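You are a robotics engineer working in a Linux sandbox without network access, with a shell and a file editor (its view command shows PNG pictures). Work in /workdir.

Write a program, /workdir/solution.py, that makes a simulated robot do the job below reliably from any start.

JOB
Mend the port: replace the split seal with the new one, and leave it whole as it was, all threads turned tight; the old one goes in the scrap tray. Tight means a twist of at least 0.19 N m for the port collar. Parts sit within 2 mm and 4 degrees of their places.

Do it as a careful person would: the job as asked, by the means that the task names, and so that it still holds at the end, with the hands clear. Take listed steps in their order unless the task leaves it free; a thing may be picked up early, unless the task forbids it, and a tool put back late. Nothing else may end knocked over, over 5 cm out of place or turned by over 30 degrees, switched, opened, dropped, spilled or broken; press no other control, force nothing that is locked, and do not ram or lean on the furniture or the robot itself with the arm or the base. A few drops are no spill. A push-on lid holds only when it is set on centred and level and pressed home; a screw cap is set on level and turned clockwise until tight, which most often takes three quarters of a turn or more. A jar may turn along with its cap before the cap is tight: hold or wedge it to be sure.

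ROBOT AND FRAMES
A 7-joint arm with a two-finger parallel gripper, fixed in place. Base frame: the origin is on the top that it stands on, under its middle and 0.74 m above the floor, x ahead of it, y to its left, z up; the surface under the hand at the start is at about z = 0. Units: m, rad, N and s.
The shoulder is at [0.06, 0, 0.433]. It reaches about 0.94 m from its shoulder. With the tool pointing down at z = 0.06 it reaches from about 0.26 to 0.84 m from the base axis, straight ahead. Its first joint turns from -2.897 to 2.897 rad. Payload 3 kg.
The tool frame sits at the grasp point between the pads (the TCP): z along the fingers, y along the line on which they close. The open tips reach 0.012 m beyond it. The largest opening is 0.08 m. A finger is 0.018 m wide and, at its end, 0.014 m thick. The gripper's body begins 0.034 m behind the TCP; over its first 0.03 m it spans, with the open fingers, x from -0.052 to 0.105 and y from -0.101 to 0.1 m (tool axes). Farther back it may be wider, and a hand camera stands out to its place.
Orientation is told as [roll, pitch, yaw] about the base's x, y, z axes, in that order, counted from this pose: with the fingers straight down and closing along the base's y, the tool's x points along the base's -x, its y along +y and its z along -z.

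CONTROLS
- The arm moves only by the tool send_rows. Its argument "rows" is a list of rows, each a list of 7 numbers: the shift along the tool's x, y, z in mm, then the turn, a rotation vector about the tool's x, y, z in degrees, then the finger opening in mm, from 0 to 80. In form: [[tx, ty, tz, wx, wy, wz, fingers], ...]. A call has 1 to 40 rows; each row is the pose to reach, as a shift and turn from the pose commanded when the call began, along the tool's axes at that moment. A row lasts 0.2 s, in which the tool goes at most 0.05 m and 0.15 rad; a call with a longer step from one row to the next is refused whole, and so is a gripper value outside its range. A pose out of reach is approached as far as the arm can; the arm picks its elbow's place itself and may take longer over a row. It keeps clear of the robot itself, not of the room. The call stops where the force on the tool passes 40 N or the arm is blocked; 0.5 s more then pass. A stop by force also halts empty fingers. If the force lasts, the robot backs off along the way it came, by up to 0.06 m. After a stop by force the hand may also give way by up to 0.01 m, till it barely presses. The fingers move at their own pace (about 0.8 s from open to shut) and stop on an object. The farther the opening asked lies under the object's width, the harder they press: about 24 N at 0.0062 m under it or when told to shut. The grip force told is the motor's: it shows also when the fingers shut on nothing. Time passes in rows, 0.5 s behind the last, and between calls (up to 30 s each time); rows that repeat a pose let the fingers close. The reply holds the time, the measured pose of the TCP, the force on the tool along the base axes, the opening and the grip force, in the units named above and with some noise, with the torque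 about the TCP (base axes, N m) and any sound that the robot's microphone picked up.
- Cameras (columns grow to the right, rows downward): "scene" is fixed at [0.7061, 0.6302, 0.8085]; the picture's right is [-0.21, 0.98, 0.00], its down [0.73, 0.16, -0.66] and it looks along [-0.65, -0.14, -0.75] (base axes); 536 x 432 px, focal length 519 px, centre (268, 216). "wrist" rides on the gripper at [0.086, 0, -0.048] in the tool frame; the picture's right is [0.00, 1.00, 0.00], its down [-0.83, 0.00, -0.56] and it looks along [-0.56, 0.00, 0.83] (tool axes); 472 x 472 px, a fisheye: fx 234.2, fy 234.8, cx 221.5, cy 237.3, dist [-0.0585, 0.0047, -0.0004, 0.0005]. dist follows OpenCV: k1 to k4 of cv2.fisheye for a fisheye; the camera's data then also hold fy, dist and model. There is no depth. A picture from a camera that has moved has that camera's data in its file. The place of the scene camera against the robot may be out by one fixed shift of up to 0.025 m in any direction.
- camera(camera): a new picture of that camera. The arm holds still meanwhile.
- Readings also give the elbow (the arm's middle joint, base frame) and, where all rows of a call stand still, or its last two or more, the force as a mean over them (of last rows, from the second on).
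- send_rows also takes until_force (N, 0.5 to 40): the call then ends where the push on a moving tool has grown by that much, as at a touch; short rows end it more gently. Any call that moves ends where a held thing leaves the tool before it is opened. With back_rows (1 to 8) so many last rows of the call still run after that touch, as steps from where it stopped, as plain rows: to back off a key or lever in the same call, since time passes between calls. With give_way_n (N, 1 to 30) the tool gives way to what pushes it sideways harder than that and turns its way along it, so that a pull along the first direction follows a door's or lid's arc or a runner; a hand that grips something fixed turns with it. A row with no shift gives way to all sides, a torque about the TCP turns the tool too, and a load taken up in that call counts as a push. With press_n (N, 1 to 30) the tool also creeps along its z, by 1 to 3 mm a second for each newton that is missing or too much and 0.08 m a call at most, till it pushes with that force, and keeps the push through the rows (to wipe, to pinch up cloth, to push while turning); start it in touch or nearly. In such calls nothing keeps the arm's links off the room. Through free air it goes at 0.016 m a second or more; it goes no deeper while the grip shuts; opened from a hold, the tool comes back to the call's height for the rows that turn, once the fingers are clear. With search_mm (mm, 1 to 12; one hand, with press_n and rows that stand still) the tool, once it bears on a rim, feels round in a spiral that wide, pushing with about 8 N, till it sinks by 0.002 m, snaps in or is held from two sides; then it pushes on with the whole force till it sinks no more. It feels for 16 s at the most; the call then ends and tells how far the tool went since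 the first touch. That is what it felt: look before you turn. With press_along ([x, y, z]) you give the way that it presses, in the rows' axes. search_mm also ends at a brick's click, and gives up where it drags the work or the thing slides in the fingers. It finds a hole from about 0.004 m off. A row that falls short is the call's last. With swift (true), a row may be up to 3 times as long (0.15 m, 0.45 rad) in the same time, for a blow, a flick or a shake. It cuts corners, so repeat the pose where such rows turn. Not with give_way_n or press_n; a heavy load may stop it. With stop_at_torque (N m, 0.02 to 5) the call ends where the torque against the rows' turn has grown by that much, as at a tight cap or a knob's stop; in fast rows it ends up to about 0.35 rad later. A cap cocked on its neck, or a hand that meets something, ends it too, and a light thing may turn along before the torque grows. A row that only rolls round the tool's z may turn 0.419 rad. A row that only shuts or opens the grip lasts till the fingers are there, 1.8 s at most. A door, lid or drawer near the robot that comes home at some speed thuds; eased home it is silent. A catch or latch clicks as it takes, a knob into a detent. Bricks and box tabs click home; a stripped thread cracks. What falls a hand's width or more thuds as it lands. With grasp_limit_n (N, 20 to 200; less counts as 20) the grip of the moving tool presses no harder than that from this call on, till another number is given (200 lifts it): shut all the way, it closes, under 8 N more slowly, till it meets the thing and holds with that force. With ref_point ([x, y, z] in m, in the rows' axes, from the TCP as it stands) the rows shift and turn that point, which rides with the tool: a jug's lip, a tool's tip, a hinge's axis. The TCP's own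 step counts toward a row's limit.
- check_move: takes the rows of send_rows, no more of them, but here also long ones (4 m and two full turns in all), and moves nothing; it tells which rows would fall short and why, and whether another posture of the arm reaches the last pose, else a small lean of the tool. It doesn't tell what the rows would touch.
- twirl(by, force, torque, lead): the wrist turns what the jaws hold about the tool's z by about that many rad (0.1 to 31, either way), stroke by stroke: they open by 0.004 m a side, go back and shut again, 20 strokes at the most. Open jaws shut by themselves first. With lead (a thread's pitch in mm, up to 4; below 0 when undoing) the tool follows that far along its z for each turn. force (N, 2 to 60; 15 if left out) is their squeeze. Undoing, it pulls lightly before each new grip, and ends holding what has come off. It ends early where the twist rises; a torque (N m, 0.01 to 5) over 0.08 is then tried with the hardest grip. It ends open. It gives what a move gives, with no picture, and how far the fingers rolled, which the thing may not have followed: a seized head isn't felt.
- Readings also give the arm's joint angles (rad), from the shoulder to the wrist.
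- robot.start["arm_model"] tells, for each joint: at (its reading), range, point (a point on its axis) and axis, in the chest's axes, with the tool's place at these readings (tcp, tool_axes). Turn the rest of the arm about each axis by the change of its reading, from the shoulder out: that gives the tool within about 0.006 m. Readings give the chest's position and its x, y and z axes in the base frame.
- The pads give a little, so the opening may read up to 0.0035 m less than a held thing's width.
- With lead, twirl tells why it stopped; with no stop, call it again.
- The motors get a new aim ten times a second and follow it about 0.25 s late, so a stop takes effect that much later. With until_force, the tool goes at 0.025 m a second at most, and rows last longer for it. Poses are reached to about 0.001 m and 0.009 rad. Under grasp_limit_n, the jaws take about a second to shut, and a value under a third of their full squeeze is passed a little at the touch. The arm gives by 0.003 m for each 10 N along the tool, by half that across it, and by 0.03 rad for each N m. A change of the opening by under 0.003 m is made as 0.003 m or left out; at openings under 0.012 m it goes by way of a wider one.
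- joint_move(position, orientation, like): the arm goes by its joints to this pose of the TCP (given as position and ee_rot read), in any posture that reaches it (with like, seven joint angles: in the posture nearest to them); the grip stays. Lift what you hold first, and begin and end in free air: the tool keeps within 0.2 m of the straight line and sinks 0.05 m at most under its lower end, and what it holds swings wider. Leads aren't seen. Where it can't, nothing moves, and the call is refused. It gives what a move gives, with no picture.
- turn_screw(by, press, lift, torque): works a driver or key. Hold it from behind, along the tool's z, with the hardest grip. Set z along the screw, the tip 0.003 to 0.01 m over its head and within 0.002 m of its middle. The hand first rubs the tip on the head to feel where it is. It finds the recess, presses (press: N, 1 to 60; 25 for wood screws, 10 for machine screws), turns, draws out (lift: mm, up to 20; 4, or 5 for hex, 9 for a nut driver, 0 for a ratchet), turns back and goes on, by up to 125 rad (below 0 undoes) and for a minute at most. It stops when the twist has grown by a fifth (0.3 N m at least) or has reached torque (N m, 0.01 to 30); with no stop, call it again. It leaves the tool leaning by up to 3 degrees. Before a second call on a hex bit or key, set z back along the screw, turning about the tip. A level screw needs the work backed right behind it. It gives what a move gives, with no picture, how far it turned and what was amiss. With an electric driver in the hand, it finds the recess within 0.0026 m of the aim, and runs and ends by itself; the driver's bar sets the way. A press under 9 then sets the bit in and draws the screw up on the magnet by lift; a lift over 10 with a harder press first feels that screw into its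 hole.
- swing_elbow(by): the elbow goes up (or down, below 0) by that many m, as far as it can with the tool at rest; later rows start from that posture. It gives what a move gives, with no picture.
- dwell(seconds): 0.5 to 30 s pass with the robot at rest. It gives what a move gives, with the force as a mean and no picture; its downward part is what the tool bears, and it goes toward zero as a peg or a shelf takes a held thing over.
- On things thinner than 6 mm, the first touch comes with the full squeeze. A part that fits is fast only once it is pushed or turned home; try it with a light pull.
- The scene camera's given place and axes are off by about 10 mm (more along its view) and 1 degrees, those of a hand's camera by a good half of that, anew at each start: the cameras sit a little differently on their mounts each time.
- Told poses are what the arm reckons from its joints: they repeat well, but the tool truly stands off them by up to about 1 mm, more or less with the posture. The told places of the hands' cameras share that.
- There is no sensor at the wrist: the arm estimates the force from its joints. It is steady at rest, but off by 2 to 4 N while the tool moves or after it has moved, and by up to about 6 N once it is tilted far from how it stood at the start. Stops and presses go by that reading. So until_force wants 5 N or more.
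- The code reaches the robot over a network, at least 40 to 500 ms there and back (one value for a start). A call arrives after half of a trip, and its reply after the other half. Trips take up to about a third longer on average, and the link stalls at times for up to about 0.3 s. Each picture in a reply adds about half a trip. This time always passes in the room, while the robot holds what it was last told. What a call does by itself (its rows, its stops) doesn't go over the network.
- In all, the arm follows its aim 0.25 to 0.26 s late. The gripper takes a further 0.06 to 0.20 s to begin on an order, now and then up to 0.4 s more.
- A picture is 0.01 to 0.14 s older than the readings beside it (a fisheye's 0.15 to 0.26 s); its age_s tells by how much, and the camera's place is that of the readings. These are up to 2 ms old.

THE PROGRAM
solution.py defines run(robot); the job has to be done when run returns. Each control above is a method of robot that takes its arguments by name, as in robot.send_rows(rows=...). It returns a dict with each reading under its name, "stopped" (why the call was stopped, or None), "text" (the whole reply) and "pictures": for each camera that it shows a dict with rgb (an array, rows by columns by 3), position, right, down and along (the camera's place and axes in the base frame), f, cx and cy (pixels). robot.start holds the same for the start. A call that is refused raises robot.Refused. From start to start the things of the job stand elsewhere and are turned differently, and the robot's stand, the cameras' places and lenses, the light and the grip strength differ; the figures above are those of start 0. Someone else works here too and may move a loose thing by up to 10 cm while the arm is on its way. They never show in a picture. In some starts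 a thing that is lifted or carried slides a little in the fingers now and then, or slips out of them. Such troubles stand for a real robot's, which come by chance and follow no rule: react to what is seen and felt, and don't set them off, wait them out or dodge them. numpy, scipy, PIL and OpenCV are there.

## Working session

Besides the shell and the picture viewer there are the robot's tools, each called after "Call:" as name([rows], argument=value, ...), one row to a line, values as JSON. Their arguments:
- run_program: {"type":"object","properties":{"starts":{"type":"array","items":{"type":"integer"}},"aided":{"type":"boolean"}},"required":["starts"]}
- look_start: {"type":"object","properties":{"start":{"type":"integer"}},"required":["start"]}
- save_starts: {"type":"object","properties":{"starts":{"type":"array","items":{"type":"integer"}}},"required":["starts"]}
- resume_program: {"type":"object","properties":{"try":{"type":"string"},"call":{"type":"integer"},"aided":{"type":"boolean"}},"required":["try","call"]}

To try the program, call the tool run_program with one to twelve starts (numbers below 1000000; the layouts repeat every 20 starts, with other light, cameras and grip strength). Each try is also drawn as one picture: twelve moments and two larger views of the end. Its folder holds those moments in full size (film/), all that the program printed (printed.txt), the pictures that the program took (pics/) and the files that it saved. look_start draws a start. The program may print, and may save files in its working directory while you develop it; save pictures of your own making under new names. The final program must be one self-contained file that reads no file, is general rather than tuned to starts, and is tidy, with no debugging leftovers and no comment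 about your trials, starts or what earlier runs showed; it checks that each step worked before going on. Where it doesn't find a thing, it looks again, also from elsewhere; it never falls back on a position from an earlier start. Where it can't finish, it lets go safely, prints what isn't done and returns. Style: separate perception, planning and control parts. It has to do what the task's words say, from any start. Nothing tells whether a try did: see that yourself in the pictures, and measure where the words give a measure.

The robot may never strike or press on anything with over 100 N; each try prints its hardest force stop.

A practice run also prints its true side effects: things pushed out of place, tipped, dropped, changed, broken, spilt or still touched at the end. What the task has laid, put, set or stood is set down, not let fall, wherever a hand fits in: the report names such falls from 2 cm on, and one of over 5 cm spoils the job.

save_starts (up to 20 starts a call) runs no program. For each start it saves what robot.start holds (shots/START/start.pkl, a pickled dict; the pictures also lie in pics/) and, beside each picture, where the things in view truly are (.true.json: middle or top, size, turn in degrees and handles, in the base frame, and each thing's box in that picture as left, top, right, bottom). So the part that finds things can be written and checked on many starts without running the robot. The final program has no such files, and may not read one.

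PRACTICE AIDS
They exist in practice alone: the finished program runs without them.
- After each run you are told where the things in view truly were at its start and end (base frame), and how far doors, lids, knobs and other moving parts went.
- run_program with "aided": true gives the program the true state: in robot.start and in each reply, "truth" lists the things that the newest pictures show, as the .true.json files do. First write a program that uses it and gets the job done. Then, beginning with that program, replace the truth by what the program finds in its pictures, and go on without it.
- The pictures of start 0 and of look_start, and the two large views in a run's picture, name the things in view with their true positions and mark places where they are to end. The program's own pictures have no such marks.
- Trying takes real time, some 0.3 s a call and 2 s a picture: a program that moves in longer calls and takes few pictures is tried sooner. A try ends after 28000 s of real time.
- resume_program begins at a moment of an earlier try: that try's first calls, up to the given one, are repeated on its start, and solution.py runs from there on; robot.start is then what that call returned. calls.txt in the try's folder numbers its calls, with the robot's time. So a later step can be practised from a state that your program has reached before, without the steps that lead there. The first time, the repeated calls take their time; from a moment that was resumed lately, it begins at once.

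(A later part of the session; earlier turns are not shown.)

View /workdir/dev/v.png

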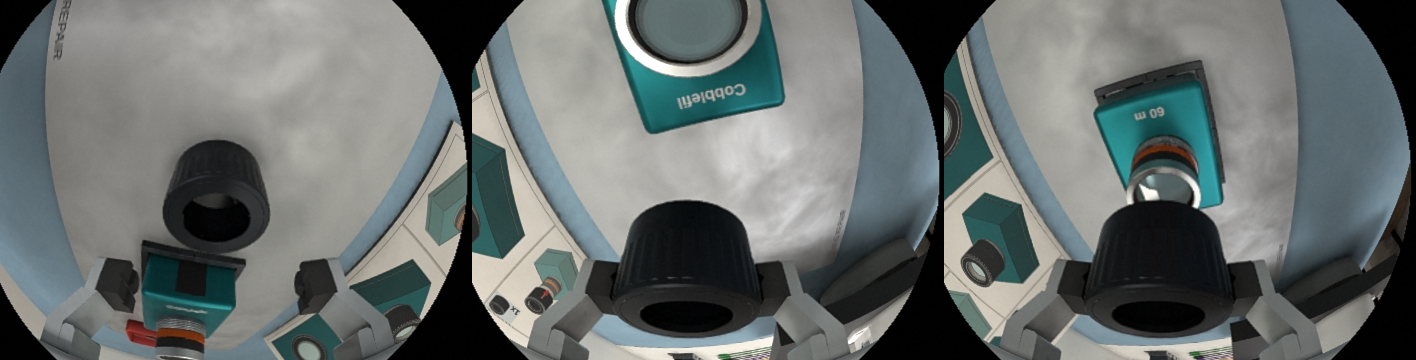

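```bash
cd /workdir && wc -l src/*.py && diff <(cat solution.py) dev/final_v6.py && echo same
```

```text
  167 src/a_head.py
  357 src/b_perception.py
  503 src/c_planning.py
  163 src/d_control.py
  554 src/e_job.py
 1744 total
same
```

```bash
cd /workdir && cat src/e_job.py
```

```text
# =============================================================================
# The job
# =============================================================================

SURVEY_HEIGHT = 0.30        # of the TCP: above the leaflet
STROKE = 3.0                # how far the collar is turned with one grip
TIGHT = 0.45                # N m read at the hand: the twist asked for plus the reading's error
COLLAR_GRIP = grips(COLLAR)[0]
TRIES = 12


class Job:
    def __init__(self, robot):
        self.arm = Arm(robot)
        self.bench = Bench()
        self.mount, self.grey = np.zeros(6), NEUTRAL
        self.overview = None        # a view of the whole board
        self.hold = None
        self.fallen = set()         # parts that have slipped out and not been set down since
        self.height_error = 0.0     # of the arm's reckoning, felt on the port as it was
        self.to_do = ["take the port apart", "put the split seal in the scrap tray",
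                      "fit the new seal, the window and the pressure ring", "screw the collar on tight"]

    # ---- the course of the job ----

    def run(self):
        self.arm.untwist()
        self.persist(self.get_bearings)
        for part in (COLLAR, RING, WINDOW):
            self.persist(self.lay_aside, part)
        self.to_do.pop(0)
        self.persist(self.scrap)
        self.to_do.pop(0)
        self.build()
        self.to_do = ["put the split seal in the scrap tray"]
        self.persist(self.scrap)
        self.to_do = []

    def attempt(self, step, *arguments):
        """Run a step; after a setback, get the hand free again and return 0."""
        try:
            return step(*arguments)
        except Setback as setback:
            self.note(setback)
            if not self.get_free():
                raise Unfinished("the hand cannot get free") from setback
            return 0

    def note(self, setback):
        print(f"Trying again: {setback}.")
        if isinstance(setback, Snagged):
            self.bench.snags.append(setback.pose)

    def persist(self, step, *arguments):
        """Repeat a step, which acts or else returns True, until it sees that its aim is met."""
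        if not any(self.attempt(step, *arguments) for _ in range(TRIES)):
            raise Unfinished("a step failed again and again")

    def lay_aside(self, part):
        spot = self.find(part)
        if self.bench.lies_aside(part, spot):
            return True
        self.take(part, spot)
        self.set_aside()
        return False

    def scrap(self):
        spot = self.find(SPLIT_SEAL)
        if apart(spot.centre, self.bench.tray.centre) < 0.15:
            self.find_tray([self.bench.tray])
        if self.bench.in_tray(spot) and SPLIT_SEAL not in self.fallen:
            return True
        self.take(SPLIT_SEAL, spot)
        self.find_tray([self.bench.tray])
        self.lay(plan_scrap(self.bench, self.arm.aim, self.hold))
        return False

    def build(self):
        """Fit the parts in turn, going back a layer whenever the one below turns out to be amiss."""
        layers = [NECK, NEW_SEAL, WINDOW, RING, COLLAR]
        layer = 1
        for _ in range(4 * TRIES):
            layer = max(1, layer + self.attempt(self.fit, layers[layer], layers[layer - 1]))
            if layer == len(layers):
                return
        if layers[layer] == COLLAR:
            self.to_do.pop(0)
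        raise Unfinished(f"the {layers[layer].name} would not go home")

    def fit(self, part, base):
        """Returns 1 once the part is seen and felt to be home, -1 if its base is not, and else 0."""
        spot = self.find(part)
        if self.bench.on_port(part, spot) and part not in self.fallen and self.make_fast(part, spot):
            return 1
        lay_flat = self.bench.lies_aside(part, spot)
        self.take(part, spot)
        square_grip = lay_flat and is_square(self.hold)
        if square_grip and self.tops_the_port(base) and self.put_on_port(base):
            return 0
        self.set_aside()
        return -1 if square_grip else 0

    def get_free(self):
        """Set down what the hand still holds, open it and lift it off; returns whether that worked."""
        arm = self.arm
        for _ in range(TRIES):
            try:
                if self.hold is not None:
                    self.set_aside()
                if arm.opening == 0.0:
                    arm.open(min(arm.gap + 0.012, WIDEST))
                arm.move(at_level(arm.aim, min(arm.aim.position[2] + 0.02, HIGHEST)), 0.01)
                return True
            except Setback as setback:
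                self.note(setback)
        return False

    def withdraw(self):
        """End with the hand empty and clear; what cannot be set aside is set down on the spot."""
        arm = self.arm
        try:
            if not self.get_free() and self.hold is not None:
                arm.feel(at_level(arm.aim, TIP))
                self.release()
            arm.travel(at_level(arm.aim, max(arm.aim.position[2], 0.2)), 0.03)
        except (Setback, Unfinished) as reason:
            print(f"The hand could not withdraw: {reason}.")

    # ---- looking ----

    def look(self):
        return View(self.arm.picture("wrist"), self.mount, self.grey, self.arm.pose, self.arm.gap)

    def look_from(self, pose):
        if pose is None:
            raise Setback("there is no free place to look from")
        self.go(pose)
        return self.look()

    def overhead(self, target, height):
        return overhead_pose(self.bench, self.arm.aim, target, height, self.arm.opening)

    def close_over(self, point):
        return self.overhead(point, max(point[2] + 0.06, 0.11))

    def get_bearings(self):
        """Find the housing, survey the board, calibrate the wrist camera and find the tray and the new seal."""
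        arm, bench = self.arm, self.bench
        arm.travel(at_level(arm.aim, max(arm.aim.position[2], SURVEY_HEIGHT)), 0.03)
        view, housing = self.find_housing(self.housing_hints())
        self.grey = board_grey(view, housing.centre)
        bench.port, bench.yaw = at_height(housing.centre, 0.0), housing.yaw
        bench.spots = {part: bench.seat(part) for part in (COLLAR, RING, WINDOW, SPLIT_SEAL)}
        self.overview, side = self.survey()
        bench.leaflet = leaflet_foot(self.overview, bench.port, side)
        self.calibrate_on_collar()
        self.overview.mount = self.mount
        bench.leaflet = leaflet_foot(self.overview, bench.port, side)
        self.height_error = self.feel_top(COLLAR)
        self.find_tray(tray_patches(self.overview, bench.port, 0.4)[:2])
        self.find(NEW_SEAL)
        return True

    def survey(self):
        """Look from over the port to both long sides; returns the view and the direction toward the leaflet."""
        bench, looks = self.bench, []
        for yaw in bench.yaw + np.array([0.5, -0.5]) * np.pi:
            options = [(upright(at_height(bench.port, SURVEY_HEIGHT), yaw + off), 2 * abs(off))
                       for off in np.linspace(-0.8, 0.8, 9)]
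            looks.append((self.look_from(choose(bench, self.arm.aim, options, self.arm.opening)), heading(yaw)))
        return max(looks, key=lambda look: leaflet_prints(look[0], bench.port, look[1]))

    def calibrate_on_collar(self):
        """Find the wrist camera's mount and the port's exact place from views all round the collar."""
        bench, views = self.bench, []
        for yaw in bearing(bench.port) + WRIST_MIDDLE + np.array([-0.5, 0.0, 0.5]) * np.pi:
            for pose in (upright(at_height(bench.port, 0.15) + CAMERA[0] * heading(yaw), yaw),
                         upright(at_height(bench.port, 0.13), yaw)):
                if choose(bench, pose, [(pose, 0.0)], self.arm.opening) is not None:
                    views.append(self.look_from(pose))
        views.append(self.look_from(self.overhead(bench.port, 0.22)))
        mount, collar, miss = calibrate(views, bench.seat(COLLAR).centre)
        if miss > 0.6:
            raise Setback("the views of the collar do not agree")
        self.mount, bench.port = mount, at_height(collar, 0.0)
        bench.spots = {part: bench.seat(part) for part in bench.spots}

    def home_in(self, name, patches_in, half, low, stations):
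        """Look from each (place, height) and move over the likeliest patch until it is seen whole from `low`."""
        for place, height in stations:
            for _ in range(3):
                pose = self.overhead(place, height)
                view = pose and self.look_from(pose)
                patches = view and patches_in(view, place, 0.1 + height)
                if not patches:
                    break
                patch = patches[0]
                if height == low and apart(view.eye, patch.centre) < 0.2 * low:
                    if norm(np.array([patch.length, patch.width]) / 2 - half) < 0.012:
                        return view, patch
                    break
                place, height = patch.centre, low
        raise Unfinished(f"the {name} is nowhere to be seen")

    def housing_hints(self):
        """The places where either camera shows something like the housing, and then places all round."""
        hints = housing_patches(self.look(), self.arm.aim.position, 0.45)[:1]
        hints += housing_patches(View(self.arm.picture("scene")), SHOULDER, 0.9)
        all_round = [SHOULDER + 0.3 * heading(angle) for angle in (0.0, 0.7, 1.4, 0.7, -0.7, -1.4)]
        return [hint.centre for hint in hints] + all_round

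    def find_housing(self, places):
        return self.home_in("housing", housing_patches, HOUSING_HALF, SURVEY_HEIGHT,
                            [(place, SURVEY_HEIGHT) for place in places])

    def check_housing(self):
        _, housing = self.find_housing([self.bench.port] * 2)
        if apart(housing.centre, self.bench.port) > 0.015:
            raise Unfinished("the housing has left its nest")

    def find_tray(self, hints):
        stations = [(hint.centre, 0.12) for hint in hints]
        stations += search_stations(self.bench, hints[0].centre if hints else self.bench.port)
        _, self.bench.tray = self.home_in("scrap tray", tray_patches, TRAY_HALF, 0.12, stations)

    def find(self, part):
        """Look for a part where it was last, then further afield; returns its spot."""
        known = self.bench.spots.get(part)
        middle = self.bench.port if known is None else known.centre
        if known is None:
            spot = self.search(part, self.overview, middle, 0.36)
        else:
            view = self.look_from(self.close_over(middle))
            spot = self.inspect(part, known, view)
            if spot is None:
                self.check_housing()
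                spot = self.search(part, view, middle, 0.13)
        for place, height in search_stations(self.bench, middle) if spot is None else ():
            pose = self.overhead(place, height)
            spot = pose and self.search(part, self.look_from(pose), place, 1.1 * height)
            if spot:
                break
        if not spot:
            raise Unfinished(f"the {part.name} is nowhere to be seen")
        self.bench.spots[part] = spot
        return spot

    def search(self, part, view, middle, reach):
        """Take a close look at whatever resembles the part in a view."""
        bench = self.bench
        places = bench.resting(part, grid(middle, reach, 0.0025).reshape(-1, 3))
        places = places[clearance(bench.obstacles(part), places) > 0]
        fits = [fit_loose([view], part, Spot(place, UP), bench.floor) for place in likely_places(view, part, places, 4)]
        for fit in sorted(fits, key=lambda fit: -fit.edge * fit.colour):
            pose = self.close_over(fit.spot.centre) if fit.edge > 0.25 and fit.colour > 0.1 else None
            spot = pose and self.inspect(part, fit.spot, self.look_from(pose))
            if spot:
                return spot
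        return None

    def inspect(self, part, guess, above):
        """The part's spot from a view from above and one from the side, or None if it is not there."""
        bench = self.bench
        fit = fit_loose([above], part, guess, bench.floor)
        pose = aslant_pose(bench, self.arm.aim, part, fit.spot, self.arm.opening) if matches(fit) else None
        if pose is None:
            return None
        views = [above, self.look_from(pose)]
        fit = fit_loose(views, part, fit.spot, bench.floor, 0.005, 0.025)
        level = refine(views, part, Spot(bench.resting(part, fit.spot.centre), UP), 0.0)
        fit = level if level.edge > fit.edge else fit
        if not matches(fit) or not bench.can_rest(part, fit.spot):
            return None
        spot = Spot(fit.spot.centre, top_axis(views[1], part, fit.spot))
        if bench.lies_flat(part, spot):
            level = refine([above], part, Spot(spot.centre, UP), 0.0)
            return Spot(bench.resting(part, level.spot.centre), UP)
        return spot

    def tops_the_port(self, part):
        """Whether this part is the top of the port and in its place.

        If so, the port's place is renewed from it, except from the ring: lining that up has told it better.
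        """
        seat = self.bench.seat(part)
        view = self.look_from(self.overhead(seat.centre, part.seat + 0.03))
        fit = fit_level(view, part, seat.centre, (0.005, 0.005, 0.002))
        if not matches(fit) or fit.colour < 0.7 or apart(fit.spot.centre, seat.centre) > 0.0035:
            return False
        if part != RING:
            self.bench.port = at_height(fit.spot.centre, 0.0)
        return True

    # ---- handling ----

    def go(self, goal):
        arm = self.arm
        with self.minding_the_load():
            for leg in plan_route(self.bench, arm.aim, goal, max(arm.opening, arm.gap), self.hold):
                arm.raise_elbow()
                arm.follow(leg)

    @contextmanager
    def minding_the_load(self):
        """If the held part slips out, note that it lies somewhere under the hand."""
        try:
            yield
        except Slipped:
            self.let_go(falls=True)
            raise

    def let_go(self, falls=False):
        if self.hold is not None:
            hold, self.hold = self.hold, None
            spot = carried(self.arm.pose, hold.spot)
            self.bench.spots[hold.part] = Spot(self.bench.resting(hold.part, spot.centre), UP) if falls else spot
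            self.fallen = self.fallen | {hold.part} if falls else self.fallen - {hold.part}
            self.arm.open(hold.opening)

    def reach_over_port(self, height, opening, yaw=None):
        """Bring the open hand over the port, with the TCP at this height."""
        poses = [upright(at_height(self.bench.port, height), each) for each in (YAWS if yaw is None else [yaw])]
        pose = choose(self.bench, self.arm.aim, [(pose, 0.0) for pose in poses], opening)
        if pose is None:
            raise Setback("there is no room over the port")
        self.arm.open(opening)
        self.go(pose)

    def feel_top(self, part, force=0.0):
        """How far the port's top part stands proud under both tips, after pressing it with `force`."""
        arm = self.arm
        top = part.seat + part.height / 2 + part.foot + TIP
        self.reach_over_port(top + 0.016, 0.026)
        above = arm.aim
        touched = arm.feel(at_level(above, top - 0.006), 0.0075)
        if touched and force:
            arm.press(force)
        proud = arm.pose.position[2] - top
        arm.travel(above, 0.005)
        if not touched:
            raise Setback(f"the tips did not meet the {part.name}")
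        return proud

    def take(self, part, spot):
        arm, bench = self.arm, self.bench
        on_port = bench.on_port(part, spot)
        if on_port and part == COLLAR:
            self.unscrew(spot)
        else:
            grasp = plan_grasp(bench, arm.aim, part, spot)
            if grasp is None:
                self.make_room(part)
                raise Setback(f"there was no room to take the {part.name}")
            arm.open(grasp.grip.opening)
            self.go(backed(grasp.pose, part.depth + 0.018))
            arm.travel(backed(grasp.pose, part.depth + 0.008), 0.006)
            if arm.feel(grasp.pose, 0.003) > (0.004 if part.soft else 0.003):
                raise Snagged(f"the fingers met something on their way to the {part.name}", grasp.pose)
            self.grip(part, grasp.grip)
            self.hold = hold_of(part, spot, arm.pose, grasp.grip)
            if on_port and part.soft and not self.lifts_off():
                self.let_go()
                raise Setback(f"the {part.name} sticks to the housing")
        del bench.spots[part]
        with self.minding_the_load():
            arm.travel(backed(arm.aim, 0.035 if on_port and part == COLLAR else 0.015), 0.005)

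    def make_room(self, part):
        """Move a neighbour away from a part that cannot be taken, or else push the part into the open."""
        arm, bench = self.arm, self.bench
        neighbour = blocking_neighbour(bench, arm.aim, part)
        if neighbour is not None:
            self.take(neighbour, self.find(neighbour))
            self.set_aside(bench.spots[part].centre)
            return
        push = plan_nudge(bench, arm.aim, part)
        if push is None:
            raise Unfinished(f"the {part.name} lies where the hand cannot get at it")
        first, last = push
        bench.snags.append(first)
        arm.open(0.0)
        self.go(backed(first, 0.03))
        if not arm.feel(first):
            arm.feel(last)
        arm.travel(backed(arm.aim, 0.03), 0.005)

    def grip(self, part, grip):
        self.arm.shut(30 if part == COLLAR else 20)
        if abs(self.arm.gap - grip.width) > 0.005 or self.arm.gap < 0.001:
            raise Setback(f"the fingers did not get hold of the {part.name}")

    def lifts_off(self):
        """Lift the held part by less than the nest's depth; if the housing comes along, put it back."""
        before, start = self.look(), self.arm.aim
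        with self.minding_the_load():
            self.arm.move(shifted(start, 0.005 * UP), 0.002)
            if not came_along(before, self.look(), "teal", at_height(self.bench.port, HOUSING_TOP), 0.06):
                return True
            self.arm.move(start, 0.002)
        return False

    def lay(self, pose):
        """Bring the held part down at a pose until it touches, let go and lift the hand off."""
        arm = self.arm
        if pose is None:
            raise Setback(f"there is no room to set the {self.hold.part.name} down")
        self.go(shifted(pose, (self.hold.part.depth + 0.012) * UP))
        with self.minding_the_load():
            if not arm.feel(shifted(pose, -0.01 * UP), 0.012):
                raise Slipped(f"the {self.hold.part.name} did not touch down")
        self.release()

    def release(self):
        """Open the fingers and draw them back; a soft part that clings to them is wiped off on its floor."""
        arm, part = self.arm, self.hold.part
        self.let_go()
        down, middle = arm.aim, self.bench.spots[part].centre
        for _ in range(TRIES):
            before = self.look() if part.soft else None
            arm.move(backed(down, part.depth + 0.008), 0.004)
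            if before is None or not came_along(before, self.look(), part.colour, middle, 0.025):
                break
            arm.feel(backed(down, -0.004), 0.006)
            arm.move(shifted(backed(arm.aim, -0.002), -0.003 * down.axes[:, 1]), 0.001)
        arm.travel(backed(arm.aim, 0.01), 0.01)

    def set_aside(self, shun=None):
        self.lay(plan_set_aside(self.bench, self.arm.aim, self.hold, self.overview, shun))

    def put_on_port(self, base):
        """Lower the held part onto the port's top part and let go; returns False, still holding it, if it catches."""
        arm, hold, part = self.arm, self.hold, self.hold.part
        underside = at_height(self.bench.port, part.seat - part.height / 2 - part.foot)
        lift = base.seat + base.height / 2 + base.foot + part.depth + 0.011 - underside[2]
        pose = choose(self.bench, arm.aim, laying_poses(hold, underside + lift * UP), hold.opening)
        view = self.look_from(pose)
        expected = carried(arm.pose, hold.spot)
        fit = refine([view], part, expected)
        off = fit.spot.centre - expected.centre
        sight = unit(expected.centre - view.eye)
        if fit.edge < 0.25 or norm(np.cross(off, sight)) > 0.002 or abs(off @ sight) > 0.005 \
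                or norm(np.cross(fit.spot.axis, expected.axis)) > 0.1:
            raise Setback(f"the {part.name} has slid in the fingers")
        with self.minding_the_load():
            allowed = 0.003 + (0.008 if part == COLLAR else 0.006 if part.soft else 0.002)
            if arm.feel(shifted(pose, -(lift + 0.003) * UP), allowed) > allowed:
                arm.travel(pose, 0.005)
                return False
        self.release()
        return True

    def make_fast(self, part, spot):
        """Press or screw the port's top part home; returns whether it then stands as high as before."""
        if part == COLLAR and not self.screw(spot):
            return False
        force = 28 if part.soft else 0 if part == COLLAR else 8
        home = self.feel_top(part, force) < self.height_error + 0.001
        if home and part == RING:
            self.line_up(spot)
        return home

    # ---- work round the port ----

    def straddle(self, part, spot, depth, yaw):
        """Bring the open fingers down by `depth` on either side of the port's top part."""
        self.bench.port = at_height(spot.centre, 0.0)
        top = spot.centre[2] + part.height / 2
        self.reach_over_port(top + TIP + 0.012, COLLAR_GRIP.opening, yaw)
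        if self.arm.feel(Pose(at_height(self.bench.port, top - depth + TIP), self.arm.aim.axes)):
            raise Setback(f"the fingers met something beside the {part.name}")

    def line_up(self, spot):
        """Centre seal, window and ring on the neck: from two sides, the fingers shut on the neck and then on them."""
        arm, bench = self.arm, self.bench
        depth = RING.seat + RING.height / 2 - NECK.seat
        quarters = np.floor((bearing(spot.centre) + WRIST_MIDDLE - bench.yaw) / (np.pi / 2))
        self.straddle(RING, spot, depth, bench.yaw + quarters * np.pi / 2)
        low = arm.aim.position[2]
        for angle in (np.pi / 2, 0.0):
            arm.travel(at_level(arm.aim, low), 0.004)
            self.grip(NECK, grips(NECK)[0])
            closing = at_height(arm.aim.axes[:, 1], 0.0)
            bench.port = bench.port + closing * (closing @ (arm.pose.position - bench.port))
            arm.open(grips(NECK)[0].opening)
            arm.move(Pose(at_height(bench.port, low + 0.009), arm.aim.axes), 0.003)
            self.grip(RING, grips(RING)[0])
            self.turn_back(angle)
        arm.travel(at_level(arm.aim, low + depth + 0.012), 0.008)

    def turn_back(self, angle):
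        """Let go of the port and turn the open hand round it."""
        self.arm.open(COLLAR_GRIP.opening)
        if self.arm.move(Pose(self.arm.aim.position, turn(angle * UP) @ self.arm.aim.axes), 0.01, 0.4):
            raise Setback("the open hand caught on something")

    def unscrew(self, spot):
        """Turn the collar off as far as its height shows it to be on; ends holding it, a little lifted."""
        arm = self.arm
        self.bench.port = at_height(spot.centre, 0.0)
        engaged = min(THREAD_LENGTH + self.height_error - self.feel_top(COLLAR), THREAD_LENGTH)
        needed = round(2.2 * np.pi * engaged / THREAD_PITCH / STROKE)
        self.straddle(COLLAR, spot, COLLAR.depth, bearing(spot.centre) + WRIST_MIDDLE - STROKE / 2)
        for stroke in range(1 if needed > 0 else 0, 17):
            angle = STROKE if stroke else 0.0
            self.grip(COLLAR, COLLAR_GRIP)
            if arm.roll(angle, 0.3):
                raise Setback("the hand was stopped while undoing the collar")
            if stroke >= needed:
                middle = arm.pose.position + (COLLAR.depth - TIP - COLLAR.height / 2) * UP
                self.hold = hold_of(COLLAR, Spot(middle, UP), arm.pose, COLLAR_GRIP)
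                if self.lifts_off():
                    return
                self.hold = None
            self.turn_back(-angle)
        raise Setback("the collar does not come off")

    def screw(self, spot):
        """Turn the collar clockwise until it resists with the twist asked for; returns whether it did."""
        arm = self.arm
        first_yaw = bearing(self.bench.port) + WRIST_MIDDLE + STROKE / 2
        self.straddle(COLLAR, spot, COLLAR.depth, first_yaw)
        tight = False
        for stroke in range(14):
            self.grip(COLLAR, COLLAR_GRIP)
            stopped = arm.roll(-STROKE, 0.2 if stroke < 5 else 0.076, stop_at_torque=0.28)
            self.turn_back(first_yaw - unwound(yaw_and_lean(arm.aim)[0], arm.aim.position))
            if stopped:
                tight = self.try_twist()
                self.turn_back(first_yaw - unwound(yaw_and_lean(arm.aim)[0], arm.aim.position))
            if tight:
                break
        arm.travel(shifted(arm.aim, (COLLAR.depth + 0.012) * UP), 0.008)
        return tight

    def try_twist(self):
        """With a new grip, turn the collar on in small steps; returns whether it holds against them."""
        self.grip(COLLAR, COLLAR_GRIP)
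        slack = self.arm.twist()
        for _ in range(30):
            self.arm.roll(-0.008, 0.01)
            if self.arm.twist() - slack > TIGHT:
                return True
        return False


def run(robot):
    job = Job(robot)
    try:
        job.run()
    except Unfinished as reason:
        print(f"Giving up: {reason}.")
    finally:
        job.withdraw()
    print("Not done: " + "; ".join(job.to_do) + "." if job.to_do else "The port is mended.")
```

```bash
cd /workdir && cat src/a_head.py && cat src/d_control.py
```

```text
"""Replace the split seal in the port of a dive housing.

The port is a stack of round parts on the housing's neck: seal, window,
pressure ring and the collar that is screwed over them.  The program takes the
stack apart, lays the split seal in the scrap tray, builds the stack up again
on the new seal and turns the collar tight.

Perception fits the outlines of the parts to pictures of the wrist camera,
planning picks grasps, set-down places and ways that keep the hand clear,
control drives the arm, and the job ties them together and checks each step.
Lengths are in metres and in the base frame, angles in radians.
"""
from collections import namedtuple
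from contextlib import contextmanager
from copy import copy
from functools import cached_property

import cv2
import numpy as np
from scipy.optimize import least_squares
from scipy.spatial.transform import Rotation

# =============================================================================
# The things of the job
# =============================================================================

# A part is a short tube with a hole of radius `bore` and edges rounded by `fillet`.
# `foot` is a boss under the tube, `seat` the height of its middle in the finished
# port, and `depth` how far the tips reach down its side.  Soft parts are taken by
# their wall.
Part = namedtuple("Part", "name colour radius bore height fillet foot seat depth soft")
COLLAR = Part("port collar", "dark", 0.0253, 0.0165, 0.035, 0.0, 0.0, 0.0755, 0.020, False)
RING = Part("pressure ring", "pale", 0.020, 0.016, 0.008, 0.0008, 0.0, 0.085, 0.0067, False)
WINDOW = Part("port window", "dark", 0.020, 0.0155, 0.009, 0.001, 0.003, 0.0765, 0.0075, False)
SPLIT_SEAL = Part("split seal", "brown", 0.020, 0.016, 0.008, 0.0005, 0.0, 0.068, 0.005, True)
NEW_SEAL = SPLIT_SEAL._replace(name="new seal", colour="orange", fillet=0.0013)
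NECK = Part("bare neck", "grey", 0.0207, 0.0158, 0.012, 0.0, 0.0, 0.058, 0.0, False)

BOARD_HALF, BOARD_TOP = (0.285, 0.125), 0.008
HOUSING_HALF, HOUSING_TOP = (0.048, 0.035), 0.052
NEST_HALF, NEST_TOP = (0.056, 0.043), 0.015
TRAY_HALF, TRAY_FLOOR, TRAY_RIM = 0.045, 0.012, 0.030
LEAFLET_LEAN = 0.34
THREAD_PITCH, THREAD_LENGTH = 0.0015, 0.0045

SHOULDER = np.array([0.06, 0.0, 0.433])
WIDEST = 0.08                               # opening of the fingers
TIP = 0.0123                                # the tips reach this far beyond the TCP
CAMERA = np.array([0.086, 0.0, -0.048])     # the wrist camera in the tool frame

# =============================================================================
# Geometry
# =============================================================================

UP = np.array([0.0, 0.0, 1.0])
HAND_DOWN = np.diag([-1.0, 1.0, -1.0])

Pose = namedtuple("Pose", "position axes")      # of the tool; the axes are columns
Spot = namedtuple("Spot", "centre axis")        # of a part


def norm(vectors):
    return np.linalg.norm(vectors, axis=-1)


def dot(a, b):
    return (a * b).sum(-1)


def unit(vectors):
    return vectors / (norm(vectors)[..., None] + 1e-12)


def wrap(angle):
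    return (angle + np.pi) % (2 * np.pi) - np.pi


def heading(yaw):
    return np.stack([np.cos(yaw), np.sin(yaw), np.zeros_like(yaw)], -1)


def at_height(point, z):
    return np.array([point[0], point[1], z])


def apart(a, b):
    """Level distance between points."""
    return norm((a - b)[..., :2])


def turn(vector):
    return Rotation.from_rotvec(vector).as_matrix()


def swing(a, b):
    """The shortest rotation vector that takes direction a to direction b."""
    normal = np.cross(a, b)
    return unit(normal) * np.arctan2(norm(normal), a @ b)


def tilt(axis):
    return np.arccos(np.clip(axis[2], -1.0, 1.0))


def upright(position, yaw):
    """The tool pose with the fingers straight down."""
    return Pose(np.asarray(position, float), turn(yaw * UP) @ HAND_DOWN)


def yaw_and_lean(pose):
    """Split an orientation into a turn about the vertical and a lean after it."""
    lean = swing(-UP, pose.axes[:, 2])
    level = turn(-lean) @ pose.axes @ HAND_DOWN
    return np.arctan2(level[1, 0], level[0, 0]), lean


def leans(pose):
    return bool(tilt(-pose.axes[:, 2]) > 0.05)


def righted(pose):
    return upright(pose.position, yaw_and_lean(pose)[0]) if leans(pose) else pose


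def shifted(pose, shift):
    return Pose(pose.position + shift, pose.axes)


def at_level(pose, z):
    return Pose(at_height(pose.position, z), pose.axes)


def backed(pose, distance):
    return shifted(pose, -distance * pose.axes[:, 2])


def grid(middle, reach, step):
    """A level square of points round `middle`, rows along y and columns along x."""
    ticks = np.arange(-reach, reach + step / 2, step)
    x, y = np.meshgrid(ticks, ticks)
    return middle + np.stack([x, y, np.zeros_like(x)], -1)


def box_points(low, high, step):
    """Points over the faces of a box."""
    ticks = [np.linspace(a, b, int(np.ceil((b - a) / step)) + 1) for a, b in zip(low, high)]
    points = np.stack(np.meshgrid(*ticks), -1).reshape(-1, 3)
    return points[((points == low) | (points == high)).any(1)]


def hand_pieces(opening):
    """The fingers and the palm, piece by piece, as points in the tool frame."""
    side = opening / 2
    finger = [box_points((-0.009, side, -0.008), (0.009, side + 0.014, TIP), 0.005),
              box_points((-0.010, side + 0.003, -0.034), (0.010, side + 0.026, -0.010), 0.008)]
    palm = [box_points((-0.019, y, -0.065), (0.019, y + 0.034, -0.034), 0.012)
            for y in np.linspace(-0.102, 0.068, 6)]
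    return finger + [piece * (1, -1, 1) for piece in finger] + palm


# The rest of the hand: the palm's back, the boxes on either side of it and the wrist.
HAND_BACK = np.vstack([box_points((-0.034, -0.102, -0.105), (0.034, 0.102, -0.065), 0.017),
                       box_points((-0.053, -0.021, -0.100), (-0.020, 0.021, -0.044), 0.011),
                       box_points((0.020, -0.021, -0.100), (0.106, 0.021, -0.047), 0.011),
                       box_points((-0.060, -0.060, -0.260), (0.060, 0.060, -0.105), 0.030)])


# =============================================================================
# Control
# =============================================================================

class Setback(Exception):
    """A step went wrong in a way that is worth another try."""


class Slipped(Setback):
    """The held part left the fingers."""


class Snagged(Setback):
    """The hand did not get to a pose."""

    def __init__(self, reason, pose):
        super().__init__(reason)
        self.pose = pose


class Unfinished(Exception):
    """The job cannot go on."""


class Arm:
    """Moves the tool to poses in the base frame.

    Rows count from the pose last commanded, which the robot does not tell, so
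    `aim` keeps track of it.
    """

    def __init__(self, robot):
        self.robot = robot
        self.reading = robot.start
        self.opening = min(robot.start["finger_gap"], WIDEST)
        self.aim = self.pose

    @property
    def pose(self):
        return Pose(np.array(self.reading["position"], float),
                    Rotation.from_euler("xyz", self.reading["ee_rot"]).as_matrix() @ HAND_DOWN)

    @property
    def gap(self):
        return self.reading["finger_gap"]

    def call(self, control, **arguments):
        """Use one of the robot's controls; returns whether it was stopped."""
        try:
            self.reading = control(**arguments)
        except self.robot.Refused as refusal:
            raise Setback(f"a move was refused ({refusal})") from refusal
        stopped = self.reading["stopped"]
        if stopped:
            self.aim = self.pose
        if "heard: crash" in self.reading["text"]:
            raise Unfinished("something was heard to break")
        if stopped and "left the tool" in stopped:
            raise Slipped("the part slipped out of the fingers")
        return bool(stopped)

    def send(self, poses, **options):
        """Run through the poses, in as many calls as it takes; returns whether it was stopped."""
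        while poses:
            count = sum(turning(self.aim, pose) < 3.1 for pose in poses[:40])
            batch, poses = poses[:count], poses[count:]
            rows = [[*1000 * (pose.position - self.aim.position) @ self.aim.axes,
                     *Rotation.from_matrix(self.aim.axes.T @ pose.axes).as_rotvec(degrees=True), 1000 * self.opening]
                    for pose in batch]
            if self.call(self.robot.send_rows, rows=np.round(rows, 4).tolist(), **options):
                return True
            if "out of reach" in self.reading["text"]:
                self.aim = self.pose
                raise Snagged("a pose was out of reach", batch[-1])
            self.aim = batch[-1]
        return False

    def move(self, goal, pace, spin=0.14, **options):
        """Go to a pose at `pace` and `spin` a row at most; returns whether it was stopped."""
        return self.send(steps(self.aim, goal, pace, spin), **options)

    def follow(self, way):
        """Go through poses in free air.  If the tool does not get to the last, it goes back the way it came."""
        origin = self.aim
        way = [pose for step in zip([origin] + way, way) for pose in steps(*step, 0.047)]
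        goal = way[-1]
        if difference(origin, goal) < 0.001:
            return
        try:
            if self.send(way) or difference(self.pose, goal) > 0.007:
                raise Snagged("the arm was stopped on its way", goal)
        except Snagged as snag:
            self.aim = self.pose
            back = way[:np.argmin([difference(self.aim, pose) for pose in way])][::-1] + [origin]
            self.send(steps(self.aim, back[0], 0.02) + back[1:])
            raise Snagged(str(snag), goal) from snag
        self.aim, = between(goal, self.pose, [1.0 if difference(self.pose, goal) > 0.002 else 0.4])

    def travel(self, goal, pace):
        self.follow(steps(self.aim, goal, pace))

    def feel(self, goal, expected=0.0):
        """Go slowly toward a pose until something is touched; returns how far short the tool stays.

        The force reading is noisy, so a touch more than `expected` short counts only if it comes again.
        """
        short = np.inf
        while self.move(goal, 0.002, until_force=5):
            before, short = short, max(norm(goal.position - self.pose.position), 1e-6)
            if short < expected or before - short < 0.002:
                return short
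        return 0.0

    def press(self, force):
        """From a touch, push on along the fingers very slowly; returns whether the force was met."""
        return self.move(backed(self.aim, -0.0235), 0.0006, until_force=force)

    def untwist(self):
        """Bring an arm that starts bent round the post into its usual posture."""
        for joints in plan_untwisting(self.reading["joint angles"], self.reading["elbow"], self.aim.position):
            goal = tool_pose(self.robot.start, joints)
            turned = Rotation.from_matrix(goal.axes @ HAND_DOWN).as_euler("xyz")
            try:
                stopped = self.call(self.robot.joint_move, position=goal.position.tolist(),
                                    orientation=turned.tolist(), like=joints.tolist())
            except Setback as refusal:
                raise Unfinished("the arm finds no way past its post") from refusal
            if stopped:
                raise Unfinished("the arm was stopped on its way past its post")
            self.aim = goal

    def raise_elbow(self):
        """Keep the elbow from wandering out to the side, where furniture may be."""
        for _ in range(2):
            if abs((self.reading["elbow"] - SHOULDER) @ sideways(self.aim.position)) > 0.05 and not leans(self.aim):
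                self.call(self.robot.swing_elbow, by=0.3)

    def roll(self, angle, spin, **options):
        """Turn about the vertical as a nut on the port's thread does; returns whether it was stopped."""
        goal = Pose(self.aim.position + angle * THREAD_PITCH / (2 * np.pi) * UP, turn(angle * UP) @ self.aim.axes)
        return self.move(goal, 0.01, spin, **options)

    def open(self, opening):
        if abs(opening - self.opening) > 0.001:
            self.opening = opening
            self.send([self.aim])

    def shut(self, force):
        self.opening = 0.0
        self.send([self.aim] * 2, grasp_limit_n=force)

    def rest(self):
        self.call(self.robot.dwell, seconds=0.5)

    def twist(self):
        """The torque against turning clockwise, as seen from above."""
        return self.reading["moment"][2]

    def picture(self, camera):
        self.rest()
        return self.robot.camera(camera=camera)["pictures"][camera]
```

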